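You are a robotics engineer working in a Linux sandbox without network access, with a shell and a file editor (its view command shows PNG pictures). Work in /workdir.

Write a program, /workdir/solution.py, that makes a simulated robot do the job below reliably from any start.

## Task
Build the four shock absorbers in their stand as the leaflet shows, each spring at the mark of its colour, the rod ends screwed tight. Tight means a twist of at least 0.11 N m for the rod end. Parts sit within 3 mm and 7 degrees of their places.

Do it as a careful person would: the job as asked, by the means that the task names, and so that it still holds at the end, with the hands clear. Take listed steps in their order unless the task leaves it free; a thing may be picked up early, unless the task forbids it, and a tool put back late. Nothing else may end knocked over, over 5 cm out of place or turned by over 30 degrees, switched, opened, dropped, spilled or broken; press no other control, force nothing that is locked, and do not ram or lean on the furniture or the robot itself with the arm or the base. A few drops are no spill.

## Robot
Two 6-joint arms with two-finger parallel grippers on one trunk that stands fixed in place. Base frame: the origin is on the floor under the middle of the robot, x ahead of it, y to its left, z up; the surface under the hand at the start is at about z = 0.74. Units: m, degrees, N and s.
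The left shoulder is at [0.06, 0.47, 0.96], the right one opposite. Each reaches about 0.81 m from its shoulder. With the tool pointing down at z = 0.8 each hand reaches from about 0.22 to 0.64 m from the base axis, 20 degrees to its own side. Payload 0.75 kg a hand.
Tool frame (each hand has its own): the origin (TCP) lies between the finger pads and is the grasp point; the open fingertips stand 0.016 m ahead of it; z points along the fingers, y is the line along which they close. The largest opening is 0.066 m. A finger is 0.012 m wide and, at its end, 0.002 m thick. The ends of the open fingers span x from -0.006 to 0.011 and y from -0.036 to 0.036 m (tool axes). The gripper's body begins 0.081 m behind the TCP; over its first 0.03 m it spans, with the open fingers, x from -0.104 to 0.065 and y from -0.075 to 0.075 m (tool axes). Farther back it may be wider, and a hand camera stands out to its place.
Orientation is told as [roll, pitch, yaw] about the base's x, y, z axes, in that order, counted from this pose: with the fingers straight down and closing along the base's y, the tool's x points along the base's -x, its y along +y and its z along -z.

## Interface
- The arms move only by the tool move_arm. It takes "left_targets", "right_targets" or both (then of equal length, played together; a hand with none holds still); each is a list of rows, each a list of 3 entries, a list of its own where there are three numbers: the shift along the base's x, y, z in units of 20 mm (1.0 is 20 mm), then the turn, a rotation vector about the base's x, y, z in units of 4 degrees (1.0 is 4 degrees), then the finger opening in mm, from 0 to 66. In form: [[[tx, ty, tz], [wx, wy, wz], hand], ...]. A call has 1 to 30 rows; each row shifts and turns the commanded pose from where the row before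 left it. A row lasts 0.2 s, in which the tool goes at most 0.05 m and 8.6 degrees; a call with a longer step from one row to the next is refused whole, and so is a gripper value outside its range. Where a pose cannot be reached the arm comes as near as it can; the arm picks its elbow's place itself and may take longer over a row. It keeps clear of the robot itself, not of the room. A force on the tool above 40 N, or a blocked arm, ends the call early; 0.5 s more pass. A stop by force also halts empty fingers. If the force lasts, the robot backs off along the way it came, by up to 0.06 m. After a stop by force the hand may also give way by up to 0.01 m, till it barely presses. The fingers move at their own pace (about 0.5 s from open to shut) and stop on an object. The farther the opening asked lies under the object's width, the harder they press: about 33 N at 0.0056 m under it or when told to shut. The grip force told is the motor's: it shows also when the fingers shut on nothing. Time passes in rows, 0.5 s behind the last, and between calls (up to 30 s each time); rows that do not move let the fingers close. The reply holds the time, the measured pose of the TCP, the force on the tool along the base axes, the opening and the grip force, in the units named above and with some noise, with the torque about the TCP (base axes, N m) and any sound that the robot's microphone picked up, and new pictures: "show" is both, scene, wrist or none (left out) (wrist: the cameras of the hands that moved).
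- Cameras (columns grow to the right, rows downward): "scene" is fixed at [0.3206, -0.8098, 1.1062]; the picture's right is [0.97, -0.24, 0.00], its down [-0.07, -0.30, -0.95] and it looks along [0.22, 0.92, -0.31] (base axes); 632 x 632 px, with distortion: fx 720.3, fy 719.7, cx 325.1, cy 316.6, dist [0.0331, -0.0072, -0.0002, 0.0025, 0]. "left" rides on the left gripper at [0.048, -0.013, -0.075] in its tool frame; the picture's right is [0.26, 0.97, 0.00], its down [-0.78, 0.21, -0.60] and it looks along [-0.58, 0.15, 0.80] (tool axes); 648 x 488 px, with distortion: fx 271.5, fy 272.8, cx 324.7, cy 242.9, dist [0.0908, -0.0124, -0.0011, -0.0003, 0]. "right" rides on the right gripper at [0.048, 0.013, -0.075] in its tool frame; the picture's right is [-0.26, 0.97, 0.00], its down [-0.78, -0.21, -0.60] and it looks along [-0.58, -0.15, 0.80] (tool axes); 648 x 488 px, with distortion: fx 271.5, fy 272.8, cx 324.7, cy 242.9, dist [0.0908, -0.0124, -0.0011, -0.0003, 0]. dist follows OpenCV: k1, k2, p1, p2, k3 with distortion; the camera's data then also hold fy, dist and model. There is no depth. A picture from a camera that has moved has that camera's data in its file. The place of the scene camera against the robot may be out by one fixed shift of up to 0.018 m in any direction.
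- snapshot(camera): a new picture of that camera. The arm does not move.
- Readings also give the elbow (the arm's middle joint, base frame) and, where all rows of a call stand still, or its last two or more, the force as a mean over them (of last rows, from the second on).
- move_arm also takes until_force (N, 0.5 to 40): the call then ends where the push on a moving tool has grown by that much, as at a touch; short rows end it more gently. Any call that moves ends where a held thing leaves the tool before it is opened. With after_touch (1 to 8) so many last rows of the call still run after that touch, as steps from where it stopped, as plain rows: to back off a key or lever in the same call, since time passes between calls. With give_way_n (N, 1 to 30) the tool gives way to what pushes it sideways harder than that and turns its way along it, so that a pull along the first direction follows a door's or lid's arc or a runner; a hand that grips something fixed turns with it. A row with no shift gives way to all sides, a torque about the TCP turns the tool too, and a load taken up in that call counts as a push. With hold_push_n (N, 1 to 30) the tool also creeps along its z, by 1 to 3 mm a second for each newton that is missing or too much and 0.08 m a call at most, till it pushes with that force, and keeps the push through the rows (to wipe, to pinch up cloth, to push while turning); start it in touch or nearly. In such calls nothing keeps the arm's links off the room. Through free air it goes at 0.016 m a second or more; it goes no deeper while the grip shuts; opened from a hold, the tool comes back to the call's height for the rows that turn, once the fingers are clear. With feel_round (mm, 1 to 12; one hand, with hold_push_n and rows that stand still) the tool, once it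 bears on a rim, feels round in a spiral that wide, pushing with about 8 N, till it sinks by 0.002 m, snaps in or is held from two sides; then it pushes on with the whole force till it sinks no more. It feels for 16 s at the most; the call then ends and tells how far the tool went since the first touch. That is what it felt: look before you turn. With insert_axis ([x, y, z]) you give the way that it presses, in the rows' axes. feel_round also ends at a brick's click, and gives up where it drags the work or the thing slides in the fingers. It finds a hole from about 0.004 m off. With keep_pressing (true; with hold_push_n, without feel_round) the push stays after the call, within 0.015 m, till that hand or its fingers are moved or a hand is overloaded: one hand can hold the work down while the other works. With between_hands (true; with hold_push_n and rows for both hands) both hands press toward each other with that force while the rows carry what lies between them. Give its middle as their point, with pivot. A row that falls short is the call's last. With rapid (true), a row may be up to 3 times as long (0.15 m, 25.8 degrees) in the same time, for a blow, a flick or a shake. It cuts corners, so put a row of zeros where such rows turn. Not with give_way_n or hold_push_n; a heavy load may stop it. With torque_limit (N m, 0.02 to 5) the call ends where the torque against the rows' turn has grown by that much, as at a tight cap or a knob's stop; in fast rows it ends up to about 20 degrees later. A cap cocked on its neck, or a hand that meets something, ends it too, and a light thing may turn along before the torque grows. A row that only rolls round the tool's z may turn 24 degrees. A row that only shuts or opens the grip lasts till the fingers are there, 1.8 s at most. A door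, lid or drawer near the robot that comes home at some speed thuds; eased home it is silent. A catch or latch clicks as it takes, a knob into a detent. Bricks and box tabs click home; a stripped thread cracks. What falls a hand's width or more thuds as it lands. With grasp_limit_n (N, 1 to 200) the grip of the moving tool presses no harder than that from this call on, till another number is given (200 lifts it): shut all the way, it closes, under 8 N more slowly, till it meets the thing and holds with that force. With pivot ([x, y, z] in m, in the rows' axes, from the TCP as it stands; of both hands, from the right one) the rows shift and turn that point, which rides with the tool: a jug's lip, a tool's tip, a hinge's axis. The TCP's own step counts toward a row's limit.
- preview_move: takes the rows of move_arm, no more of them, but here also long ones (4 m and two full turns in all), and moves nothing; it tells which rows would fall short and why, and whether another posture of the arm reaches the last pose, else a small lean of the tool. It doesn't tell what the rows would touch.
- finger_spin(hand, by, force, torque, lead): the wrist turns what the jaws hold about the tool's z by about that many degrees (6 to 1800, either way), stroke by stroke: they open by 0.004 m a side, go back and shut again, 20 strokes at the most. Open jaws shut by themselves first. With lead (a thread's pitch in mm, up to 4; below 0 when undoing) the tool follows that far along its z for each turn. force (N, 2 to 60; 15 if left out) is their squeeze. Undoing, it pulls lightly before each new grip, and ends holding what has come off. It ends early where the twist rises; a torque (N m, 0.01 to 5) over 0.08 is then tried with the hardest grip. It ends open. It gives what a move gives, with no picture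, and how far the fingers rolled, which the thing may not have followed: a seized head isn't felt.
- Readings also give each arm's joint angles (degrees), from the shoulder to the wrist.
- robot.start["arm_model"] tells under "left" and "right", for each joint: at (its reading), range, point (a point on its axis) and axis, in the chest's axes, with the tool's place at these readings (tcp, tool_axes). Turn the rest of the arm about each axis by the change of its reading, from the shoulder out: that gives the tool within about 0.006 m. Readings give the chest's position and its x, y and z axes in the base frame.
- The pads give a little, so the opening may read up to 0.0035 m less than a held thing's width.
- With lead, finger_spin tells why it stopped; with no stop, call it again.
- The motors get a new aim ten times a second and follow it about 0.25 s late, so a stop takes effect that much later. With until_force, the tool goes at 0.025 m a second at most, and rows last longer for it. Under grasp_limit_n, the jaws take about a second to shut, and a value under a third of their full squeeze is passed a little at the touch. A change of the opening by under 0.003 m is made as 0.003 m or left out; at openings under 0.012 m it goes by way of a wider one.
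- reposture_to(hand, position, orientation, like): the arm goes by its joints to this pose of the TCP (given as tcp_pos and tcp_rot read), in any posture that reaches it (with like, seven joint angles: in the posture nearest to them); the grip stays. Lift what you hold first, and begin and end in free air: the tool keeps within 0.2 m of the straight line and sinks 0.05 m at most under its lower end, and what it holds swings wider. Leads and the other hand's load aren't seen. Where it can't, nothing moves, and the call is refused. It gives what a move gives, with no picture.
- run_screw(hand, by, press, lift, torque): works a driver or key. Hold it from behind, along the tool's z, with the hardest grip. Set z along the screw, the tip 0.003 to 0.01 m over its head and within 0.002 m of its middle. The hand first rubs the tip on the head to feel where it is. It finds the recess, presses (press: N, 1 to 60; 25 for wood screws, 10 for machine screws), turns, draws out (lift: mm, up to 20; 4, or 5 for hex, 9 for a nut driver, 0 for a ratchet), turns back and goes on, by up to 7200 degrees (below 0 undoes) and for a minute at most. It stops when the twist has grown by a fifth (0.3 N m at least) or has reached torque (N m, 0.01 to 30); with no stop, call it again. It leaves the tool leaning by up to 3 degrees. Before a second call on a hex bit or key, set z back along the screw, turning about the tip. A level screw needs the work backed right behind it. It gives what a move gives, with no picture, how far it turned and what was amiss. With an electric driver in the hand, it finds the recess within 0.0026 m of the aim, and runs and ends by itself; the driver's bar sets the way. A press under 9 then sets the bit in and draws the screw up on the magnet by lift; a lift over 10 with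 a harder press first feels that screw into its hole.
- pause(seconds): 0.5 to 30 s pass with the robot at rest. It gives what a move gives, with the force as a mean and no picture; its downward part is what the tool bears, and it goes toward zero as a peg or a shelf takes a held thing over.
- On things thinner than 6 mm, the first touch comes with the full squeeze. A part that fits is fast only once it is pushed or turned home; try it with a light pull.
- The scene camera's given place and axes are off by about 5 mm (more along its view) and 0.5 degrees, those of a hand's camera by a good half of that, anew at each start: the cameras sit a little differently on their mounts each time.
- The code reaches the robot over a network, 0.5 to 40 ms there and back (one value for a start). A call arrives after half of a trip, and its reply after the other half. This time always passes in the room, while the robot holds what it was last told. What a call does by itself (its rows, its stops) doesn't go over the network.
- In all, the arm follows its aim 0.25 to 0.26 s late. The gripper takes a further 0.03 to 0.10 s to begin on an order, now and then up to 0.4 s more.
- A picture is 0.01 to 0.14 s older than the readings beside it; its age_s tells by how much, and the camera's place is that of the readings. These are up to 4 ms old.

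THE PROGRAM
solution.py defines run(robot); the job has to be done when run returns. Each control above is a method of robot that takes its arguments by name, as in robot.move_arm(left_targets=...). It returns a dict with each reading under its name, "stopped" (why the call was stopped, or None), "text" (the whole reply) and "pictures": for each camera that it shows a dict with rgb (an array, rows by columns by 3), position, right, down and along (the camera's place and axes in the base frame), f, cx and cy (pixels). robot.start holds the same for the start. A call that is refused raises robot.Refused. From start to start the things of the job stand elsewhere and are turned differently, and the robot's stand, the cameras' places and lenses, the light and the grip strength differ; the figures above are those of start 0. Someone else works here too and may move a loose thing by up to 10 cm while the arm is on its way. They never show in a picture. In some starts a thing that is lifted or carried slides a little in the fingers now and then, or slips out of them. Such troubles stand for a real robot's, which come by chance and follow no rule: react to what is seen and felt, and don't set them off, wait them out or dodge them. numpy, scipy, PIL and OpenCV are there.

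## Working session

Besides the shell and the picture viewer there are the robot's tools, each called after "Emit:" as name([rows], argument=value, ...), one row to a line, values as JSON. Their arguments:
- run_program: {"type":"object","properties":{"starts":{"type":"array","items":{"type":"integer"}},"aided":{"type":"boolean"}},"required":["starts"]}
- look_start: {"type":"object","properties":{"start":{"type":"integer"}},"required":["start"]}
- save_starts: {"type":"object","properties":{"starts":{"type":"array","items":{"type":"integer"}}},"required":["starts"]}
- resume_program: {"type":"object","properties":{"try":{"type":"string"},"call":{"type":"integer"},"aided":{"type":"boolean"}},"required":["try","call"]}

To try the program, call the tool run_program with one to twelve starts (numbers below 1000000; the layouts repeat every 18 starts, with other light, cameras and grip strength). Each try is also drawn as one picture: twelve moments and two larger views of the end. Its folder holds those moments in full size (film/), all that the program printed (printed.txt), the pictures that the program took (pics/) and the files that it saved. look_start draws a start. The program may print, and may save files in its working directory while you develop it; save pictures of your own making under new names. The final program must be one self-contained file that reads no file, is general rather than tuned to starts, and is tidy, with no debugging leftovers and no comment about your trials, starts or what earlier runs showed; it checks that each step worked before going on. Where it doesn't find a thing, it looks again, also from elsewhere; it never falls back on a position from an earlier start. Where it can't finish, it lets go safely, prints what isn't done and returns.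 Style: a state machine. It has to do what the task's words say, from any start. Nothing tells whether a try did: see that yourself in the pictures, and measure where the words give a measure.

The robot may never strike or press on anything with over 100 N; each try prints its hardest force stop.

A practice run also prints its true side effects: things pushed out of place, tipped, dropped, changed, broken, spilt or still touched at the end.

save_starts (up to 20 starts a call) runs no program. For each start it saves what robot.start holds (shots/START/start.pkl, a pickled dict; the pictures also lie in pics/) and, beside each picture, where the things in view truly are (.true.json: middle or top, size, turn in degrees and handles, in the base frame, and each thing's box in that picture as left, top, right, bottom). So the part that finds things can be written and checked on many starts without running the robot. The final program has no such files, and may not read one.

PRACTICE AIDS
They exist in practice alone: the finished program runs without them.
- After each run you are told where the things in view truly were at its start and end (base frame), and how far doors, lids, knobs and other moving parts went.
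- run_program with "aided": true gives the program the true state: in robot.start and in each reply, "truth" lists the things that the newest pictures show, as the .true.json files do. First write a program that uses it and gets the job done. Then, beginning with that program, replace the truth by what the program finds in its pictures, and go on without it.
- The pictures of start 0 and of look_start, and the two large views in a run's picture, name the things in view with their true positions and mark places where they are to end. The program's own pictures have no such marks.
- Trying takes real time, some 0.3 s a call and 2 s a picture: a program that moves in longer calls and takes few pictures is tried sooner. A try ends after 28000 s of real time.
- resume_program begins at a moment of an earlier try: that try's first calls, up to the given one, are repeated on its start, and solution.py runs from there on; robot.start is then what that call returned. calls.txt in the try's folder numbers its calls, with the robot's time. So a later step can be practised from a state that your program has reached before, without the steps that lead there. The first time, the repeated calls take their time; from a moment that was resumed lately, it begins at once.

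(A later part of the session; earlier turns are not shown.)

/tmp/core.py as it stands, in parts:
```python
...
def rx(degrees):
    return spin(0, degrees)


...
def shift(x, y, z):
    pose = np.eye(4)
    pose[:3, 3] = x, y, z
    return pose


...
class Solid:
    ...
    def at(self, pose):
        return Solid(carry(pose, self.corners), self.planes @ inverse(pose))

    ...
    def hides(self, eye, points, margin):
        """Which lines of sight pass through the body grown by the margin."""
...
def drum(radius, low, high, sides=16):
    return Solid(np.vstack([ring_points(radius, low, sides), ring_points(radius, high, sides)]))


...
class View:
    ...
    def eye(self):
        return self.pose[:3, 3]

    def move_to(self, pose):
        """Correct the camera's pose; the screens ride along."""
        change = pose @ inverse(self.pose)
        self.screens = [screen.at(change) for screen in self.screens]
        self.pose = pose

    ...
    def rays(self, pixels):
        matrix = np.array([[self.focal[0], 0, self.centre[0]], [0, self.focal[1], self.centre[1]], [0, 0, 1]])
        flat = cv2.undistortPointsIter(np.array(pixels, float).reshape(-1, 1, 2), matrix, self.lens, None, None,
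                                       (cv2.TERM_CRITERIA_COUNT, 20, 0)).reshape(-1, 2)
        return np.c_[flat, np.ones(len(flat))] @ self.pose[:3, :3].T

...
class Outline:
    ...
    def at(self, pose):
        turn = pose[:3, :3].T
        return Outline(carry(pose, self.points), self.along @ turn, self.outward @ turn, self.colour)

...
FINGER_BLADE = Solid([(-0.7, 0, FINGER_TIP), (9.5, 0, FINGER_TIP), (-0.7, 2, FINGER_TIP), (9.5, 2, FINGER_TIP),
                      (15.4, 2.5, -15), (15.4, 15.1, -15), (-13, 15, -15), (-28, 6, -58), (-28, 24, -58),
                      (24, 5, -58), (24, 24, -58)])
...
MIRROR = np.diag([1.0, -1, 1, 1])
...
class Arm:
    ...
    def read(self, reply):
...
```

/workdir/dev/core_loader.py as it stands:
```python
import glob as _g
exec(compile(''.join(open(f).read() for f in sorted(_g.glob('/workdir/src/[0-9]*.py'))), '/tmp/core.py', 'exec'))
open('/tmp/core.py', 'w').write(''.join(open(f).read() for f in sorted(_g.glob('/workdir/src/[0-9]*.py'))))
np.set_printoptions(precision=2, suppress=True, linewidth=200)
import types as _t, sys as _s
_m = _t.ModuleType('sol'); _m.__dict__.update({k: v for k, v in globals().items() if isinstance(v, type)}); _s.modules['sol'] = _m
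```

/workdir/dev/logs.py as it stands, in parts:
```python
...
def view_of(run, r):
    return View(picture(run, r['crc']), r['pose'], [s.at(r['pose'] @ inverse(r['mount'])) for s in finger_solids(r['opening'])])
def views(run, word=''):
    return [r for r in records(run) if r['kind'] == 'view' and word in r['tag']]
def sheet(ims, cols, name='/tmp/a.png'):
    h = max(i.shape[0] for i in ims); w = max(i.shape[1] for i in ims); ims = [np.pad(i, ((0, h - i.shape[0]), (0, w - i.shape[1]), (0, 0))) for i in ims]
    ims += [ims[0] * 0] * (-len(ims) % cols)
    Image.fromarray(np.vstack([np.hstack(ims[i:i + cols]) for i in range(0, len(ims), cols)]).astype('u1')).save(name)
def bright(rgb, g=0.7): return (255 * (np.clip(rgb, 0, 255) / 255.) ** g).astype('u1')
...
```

View /tmp/a.png

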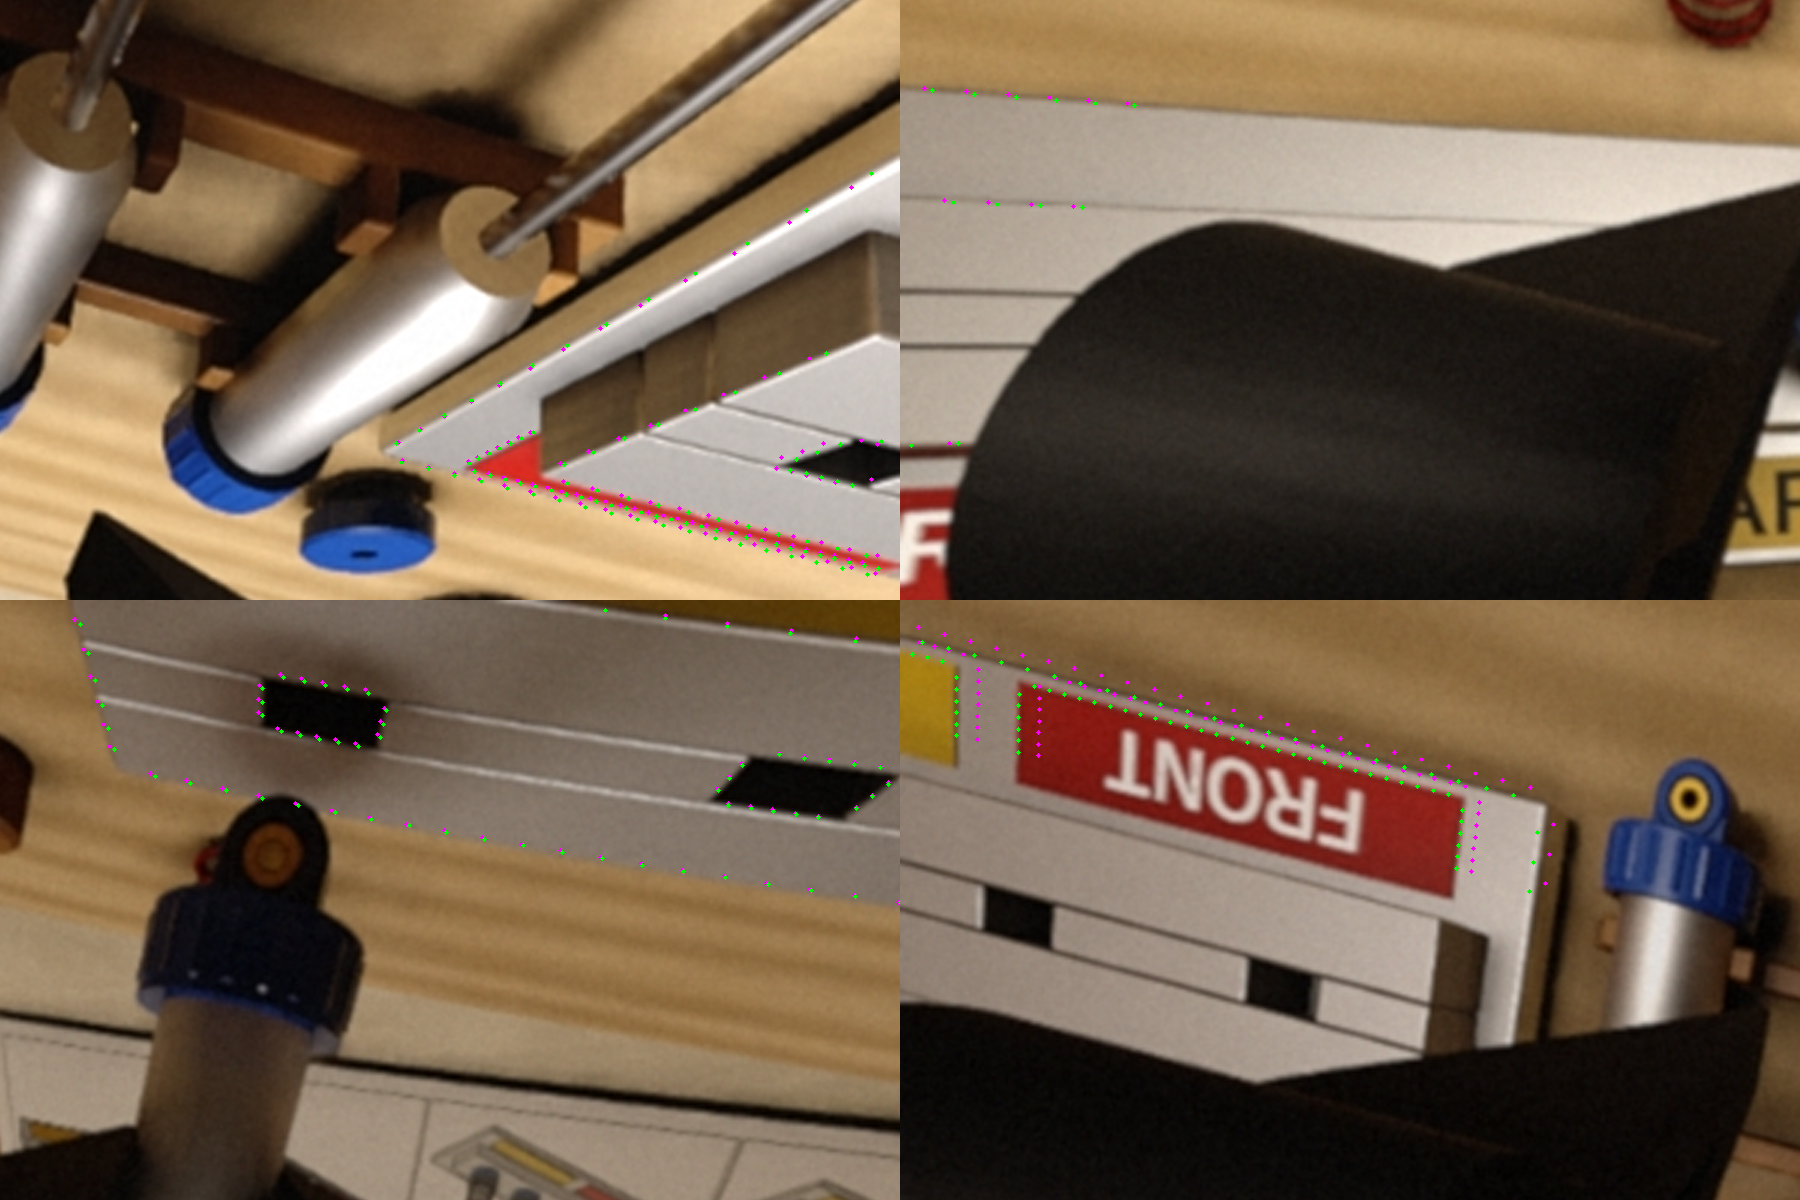

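```bash
cd /workdir; export OMP_NUM_THREADS=1 OPENBLAS_NUM_THREADS=1; for s in 0 3; do ls -l --time-style=+%T runs/035_start$s/ck | awk '{print $6,$7}' | head -22 | tr '\n' ' '; echo; grep "^[A-Z]" runs/035_start$s/trace.txt | head -22 | awk '{print $1,$2,$3}' | tr '\n' ' '; echo; ls runs/035_start$s/pics | wc -l; done; ls -l --time-style=+%T runs/035_start3/ runs/035_start0/; du -sh runs; df -h /workdir | tail -1; head -5 runs/035_start0/calls.txt; cat > /tmp/v.py <<'E'
exec(open('/workdir/dev/logs.py').read())
ims=[]
for run,n in (('runs/035_start2',77),('runs/035_start0',70),('runs/035_start0',20),('runs/035_start0',58)):
    r=[r for r in views(run) if r['n']==n][0]; v=view_of(run,r)
    px=np.stack(np.meshgrid(np.arange(0,648.),np.arange(0,488.)),-1); P=v.eye+v.rays(px)*150; im=bright(v.rgb,0.5).copy()
    for m,c in((0,(0,255,0)),(2,(255,0,255))):
        M=np.any([s.hides(v.eye,P,m) for s in v.screens],0).reshape(488,648).astype('u1')
        im[(M-cv2.erode(M,np.ones((3,3))))>0]=c
    ims.append(im)
sheet(ims,2)
E
python /tmp/v.py
```

```text
  20:10:51 0000.pkl 20:12:17 0013.pkl 20:15:56 0047.pkl 20:16:24 0049.pkl 20:16:49 0057.pkl 20:17:02 0058.pkl 20:17:43 0069.pkl 20:17:56 0070.pkl 20:18:17 0077.pkl 20:18:32 0078.pkl 20:24:00 0181.pkl 20:24:15 0184.pkl 20:24:26 0185.pkl 20:29:50 0283.pkl 20:30:04 0286.pkl 20:30:11 0289.pkl 20:30:18 0292.pkl 20:30:23 0295.pkl 20:30:29 0298.pkl 20:30:35 0301.pkl 20:30:42 0304.pkl 
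CALIBRATE n0 t0 SURVEY n13 t46 CHOOSE n47 t154 APPROACH n47 t154 PICK n49 t174 CARRY n57 t187 SET_DOWN n58 t192 CHOOSE n69 t207 APPROACH n69 t207 PICK n70 t216 CARRY n77 t227 FIT n78 t232 RECOVER n181 t381 CARRY n184 t388 FIT n185 t393 RECOVER n283 t537 CARRY n286 t544 RECOVER n286 t544 CARRY n289 t547 RECOVER n289 t547 CARRY n292 t550 RECOVER n292 t550 
156
  20:10:50 0000.pkl 20:12:14 0013.pkl 20:18:15 0067.pkl 20:18:47 0069.pkl 20:19:08 0076.pkl 20:19:23 0077.pkl 20:24:08 0160.pkl 20:24:26 0163.pkl 20:24:42 0165.pkl 20:30:02 0264.pkl 20:30:19 0267.pkl 20:30:34 0269.pkl 20:36:31 0382.pkl 20:36:47 0385.pkl 20:37:01 0387.pkl 20:42:34 0493.pkl 20:42:54 0496.pkl 20:43:10 0498.pkl 20:48:52 0598.pkl 20:49:13 0601.pkl 20:49:33 0603.pkl 
CALIBRATE n0 t0 SURVEY n13 t46 CHOOSE n67 t226 APPROACH n67 t226 PICK n69 t248 CARRY n76 t259 FIT n77 t265 RECOVER n160 t390 CARRY n163 t398 FIT n165 t405 RECOVER n264 t553 CARRY n267 t562 FIT n269 t569 RECOVER n382 t742 CARRY n385 t751 FIT n387 t758 RECOVER n493 t918 CARRY n496 t927 FIT n498 t934 RECOVER n598 t1085 CARRY n601 t1093 FIT n603 t1101 
1274
runs/035_start0/:
total 3124
-rw-r--r-- 1 agent agent    8427 00:00:00 calls.txt
drwxr-xr-x 2 agent agent    4096 20:34:06 ck
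-rw-r--r-- 1 agent agent    3976 00:49:05 crc.json
drwxr-xr-x 2 agent agent    4096 20:35:05 film
-rw-r--r-- 1 agent agent 1018176 00:00:00 film.png
-rw-r--r-- 1 agent agent 2023306 20:34:06 log.pkl
drwxr-xr-x 2 agent agent    4096 20:29:50 pics
-rw-r--r-- 1 agent agent     433 20:34:06 printed.txt
-rw-r--r-- 1 agent agent  108470 20:10:50 solution.py
-rw-r--r-- 1 agent agent    9836 20:34:06 trace.txt

runs/035_start3/:
total 26472
-rw-r--r-- 1 agent agent   122388 00:00:00 calls.txt
drwxr-xr-x 2 agent agent     4096 00:35:43 ck
-rw-r--r-- 1 agent agent    32830 00:49:27 crc.json
drwxr-xr-x 2 agent agent     4096 00:47:44 film
-rw-r--r-- 1 agent agent   967983 00:00:00 film.png
-rw-r--r-- 1 agent agent 25697271 00:40:33 log.pkl
drwxr-xr-x 2 agent agent    40960 00:40:33 pics
-rw-r--r-- 1 agent agent      435 00:40:33 printed.txt
-rw-r--r-- 1 agent agent   108470 20:10:49 solution.py
-rw-r--r-- 1 agent agent   101817 00:40:33 trace.txt
1.5G	runs
/dev/vda        252G  3.0G   79G   4% /
1 1.7 s reposture_to
2 3.8 s reposture_to
3 7.6 s move_arm
4 10.9 s move_arm
5 15.7 s move_arm
```

View /tmp/a.png

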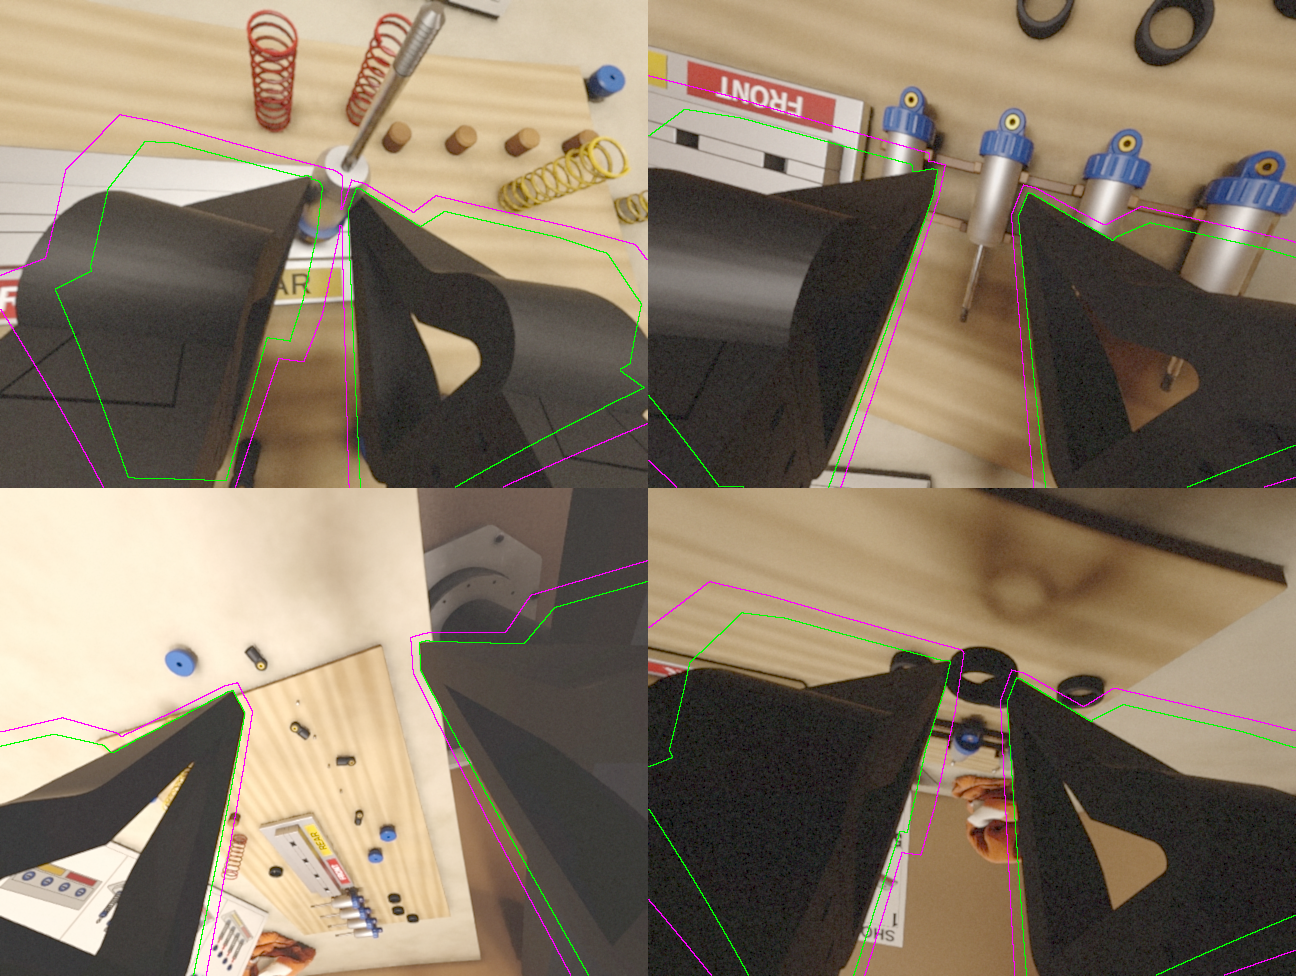

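```bash
cd /workdir; export OMP_NUM_THREADS=1 OPENBLAS_NUM_THREADS=1; for s in 0 2 3; do grep "found in" runs/035_start$s/trace.txt | head -3 | sed 's/\]\([01]\.[0-9]*\)/]\1\n/g' | grep -E "found|\]0\.[678]" | tr -d '\n' | sed 's/found/\nfound/g' | cut -c1-300; echo; grep "found in" runs/035_start$s/trace.txt | head -3 | awk '{print gsub(/\]/,"")}' | tr '\n' ' '; done; cat > /tmp/v.py <<'E'
exec(open('/workdir/dev/logs.py').read())
from scipy.optimize import minimize
D=[]
for run,n in (('runs/035_start2',77),('runs/035_start0',70),('runs/035_start0',20),('runs/035_start0',58),('runs/035_start3',77),('runs/035_start0',49),('runs/035_start2',67),('runs/035_start0',69)):
    r=[r for r in views(run) if r['n']==n][0]; v=view_of(run,r); v.move_to(r['mount'])
    px=np.stack(np.meshgrid(np.arange(2,648.,4),np.arange(2,488.,4)),-1); P=v.eye+v.rays(px)*150
    g=cv2.GaussianBlur(v.rgb,(0,0),1.2)[2::4,2::4].reshape(-1,3); dark=(g.max(1)<45)|((g.max(1)<110)&(g[:,2]>0.85*g[:,0]))
    top=px.reshape(-1,2)[:,1]<330
    bl=np.any([FINGER_BLADE.at(s@shift(0,r['opening']/2,0)).hides(v.eye,P,0) for s in(np.eye(4),MIRROR)],0)
    D.append((v,P[top&~bl],dark[top&~bl],r['opening'],P))
def K(p): return drum(p[0],p[1],p[2],12).at(shift(p[3],0,p[4])@rx(-90))
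def M(k,v,P,o): return np.any([k.at(s@shift(0,o/2,0)).hides(v.eye,P,0) for s in(np.eye(4),MIRROR)],0)
def cost(p):
    k=K(p); c=0
    for v,P,d,o,_ in D: m=M(k,v,P,o); c+=(m&~d).sum()+(d&~m).sum()
    return c
p=np.array([12,4,26,18,-47.]); print(cost([12,2,22,22,-45]))
r=minimize(cost,p,method='Nelder-Mead',options=dict(initial_simplex=np.vstack([p,p+3*np.eye(5)]),maxfev=400)); print(r.x,r.fun)
ims=[]
for v,_,_,o,P in D[:4]:
    px=np.stack(np.meshgrid(np.arange(0,648.),np.arange(0,488.)),-1); P=v.eye+v.rays(px)*150
    m=(M(K(r.x),v,P,o)|M(FINGER_BLADE,v,P,o)).reshape(488,648).astype('u1'); im=bright(v.rgb,0.5).copy(); im[(m-cv2.erode(m,np.ones((3,3))))>0]=(0,255,0); ims.append(im[100:400])
sheet(ims,2)
E
python /tmp/v.py
```

```text
  
found in 16 views: cu[ 142 -217]1.03 da[-38 135]0.89 da[-38 277]0.86 da[-39 230]0.86 sp[ 83 -87]0.79  
found in 31 views: cu[ 142 -217]1.04 da[-38 135]0.89 sp[ 83 -87]0.88 da[-39 230]0.86 da[-38 277]0.83

20 20   
found in 17 views: co[-78 233]1.01 ro[ -95 -232]0.89 da[-39 229]0.89 da[-39 135]0.87 da[-38 277]0.86 da[-38 182]0.86 sp[  20 -324]0.85 sp[ 77 -53]0.80  
found in 31 views: co[-78 233]1.02 sp[  20 -324]0.88 da[-39 135]0.87 da[-38 182]0.86 cu[ 124 -322]0.85 da[-38 277]0.85 da[-39 229]0.84 sp[ 77 -53]0.80  
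found in 49 views: cu[-110 -105]1.03 sp[ 77 -54]0.88 ro[ -95 -183]0.88 da[-38 135]0.84 da[-39 229]0.83 da[-39 182]0.79 da[-38 279]0.78 cu[ 127 -323]0.75

20 20 20   
found in 17 views: co[ 91 -65]1.03 sp[  87 -168]0.89 da[-38 183]0.86 da[-38 230]0.85 da[-38 135]0.84 da[-38 278]0.82 cu[ -16 -231]0.78  
found in 31 views: co[ 91 -65]1.03 da[-38 183]0.86 da[-38 230]0.85 da[-38 135]0.84 da[-38 278]0.82 cu[ -16 -231]0.78  
found in 48 views: co[ 91 -65]1.03 da[-38 279]0.85 da[-38 230]0.85 da[-38 183]0.84 da[-38 135]0.82 cu[ -15 -229]0.74

20 20 20 Traceback (most recent call last):
  File "/tmp/v.py", line 5, in <module>
    r=[r for r in views(run) if r['n']==n][0]; v=view_of(run,r); v.move_to(r['mount'])
      ~~~~~~~~~~~~~~~~~~~~~~~~~~~~~~~~~~~~^^^
IndexError: list index out of range
```

View /tmp/a.png

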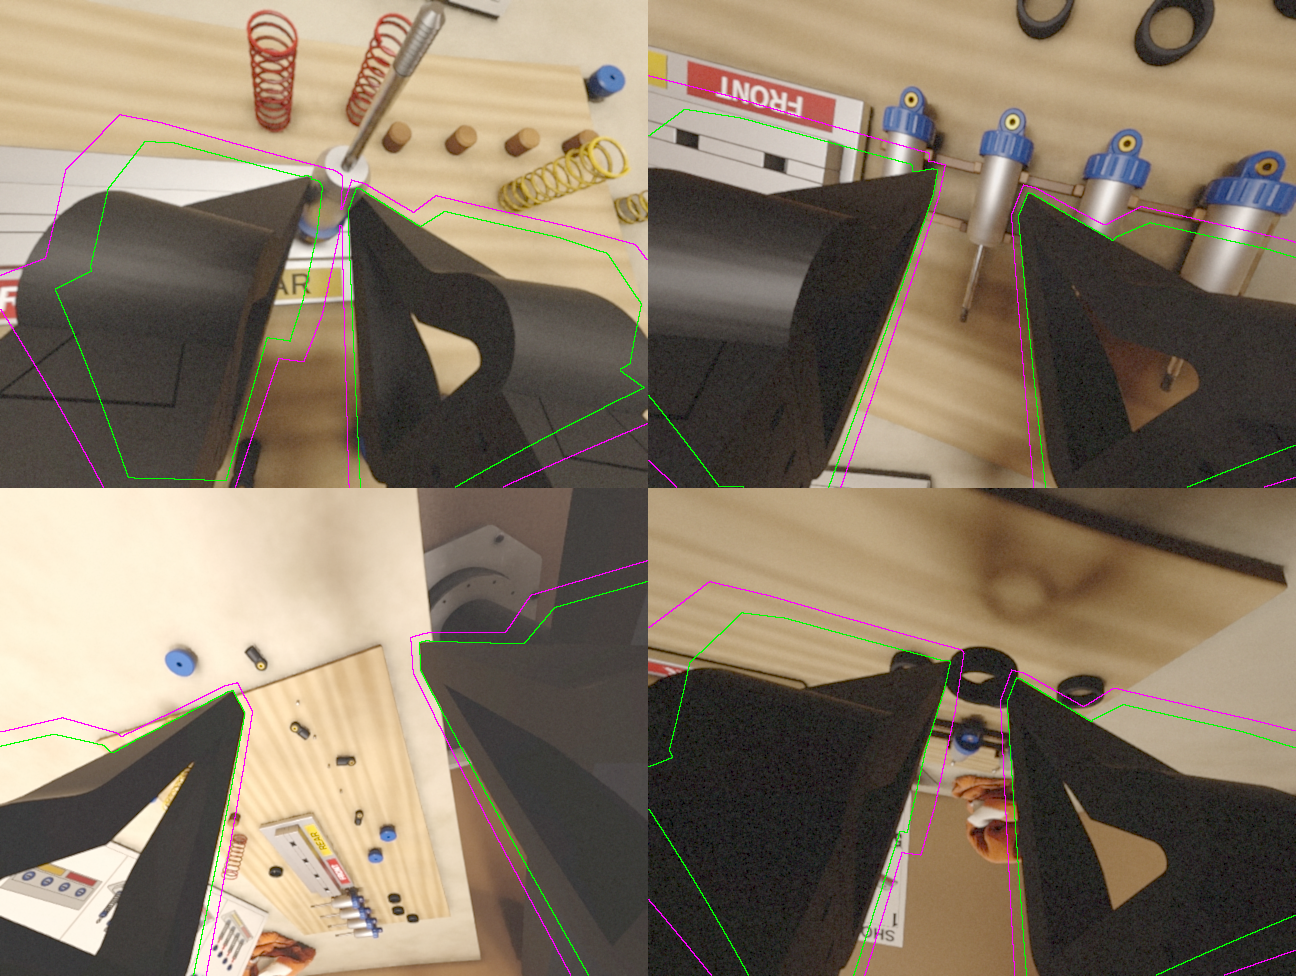

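```bash
cd /workdir; export OMP_NUM_THREADS=1 OPENBLAS_NUM_THREADS=1; sed -i "s/,('runs\/035_start0',69))/)/" /tmp/v.py; python /tmp/v.py
```

```text
15314
[ 10.33   6.33  28.26  16.18 -47.94] 8237.0
```

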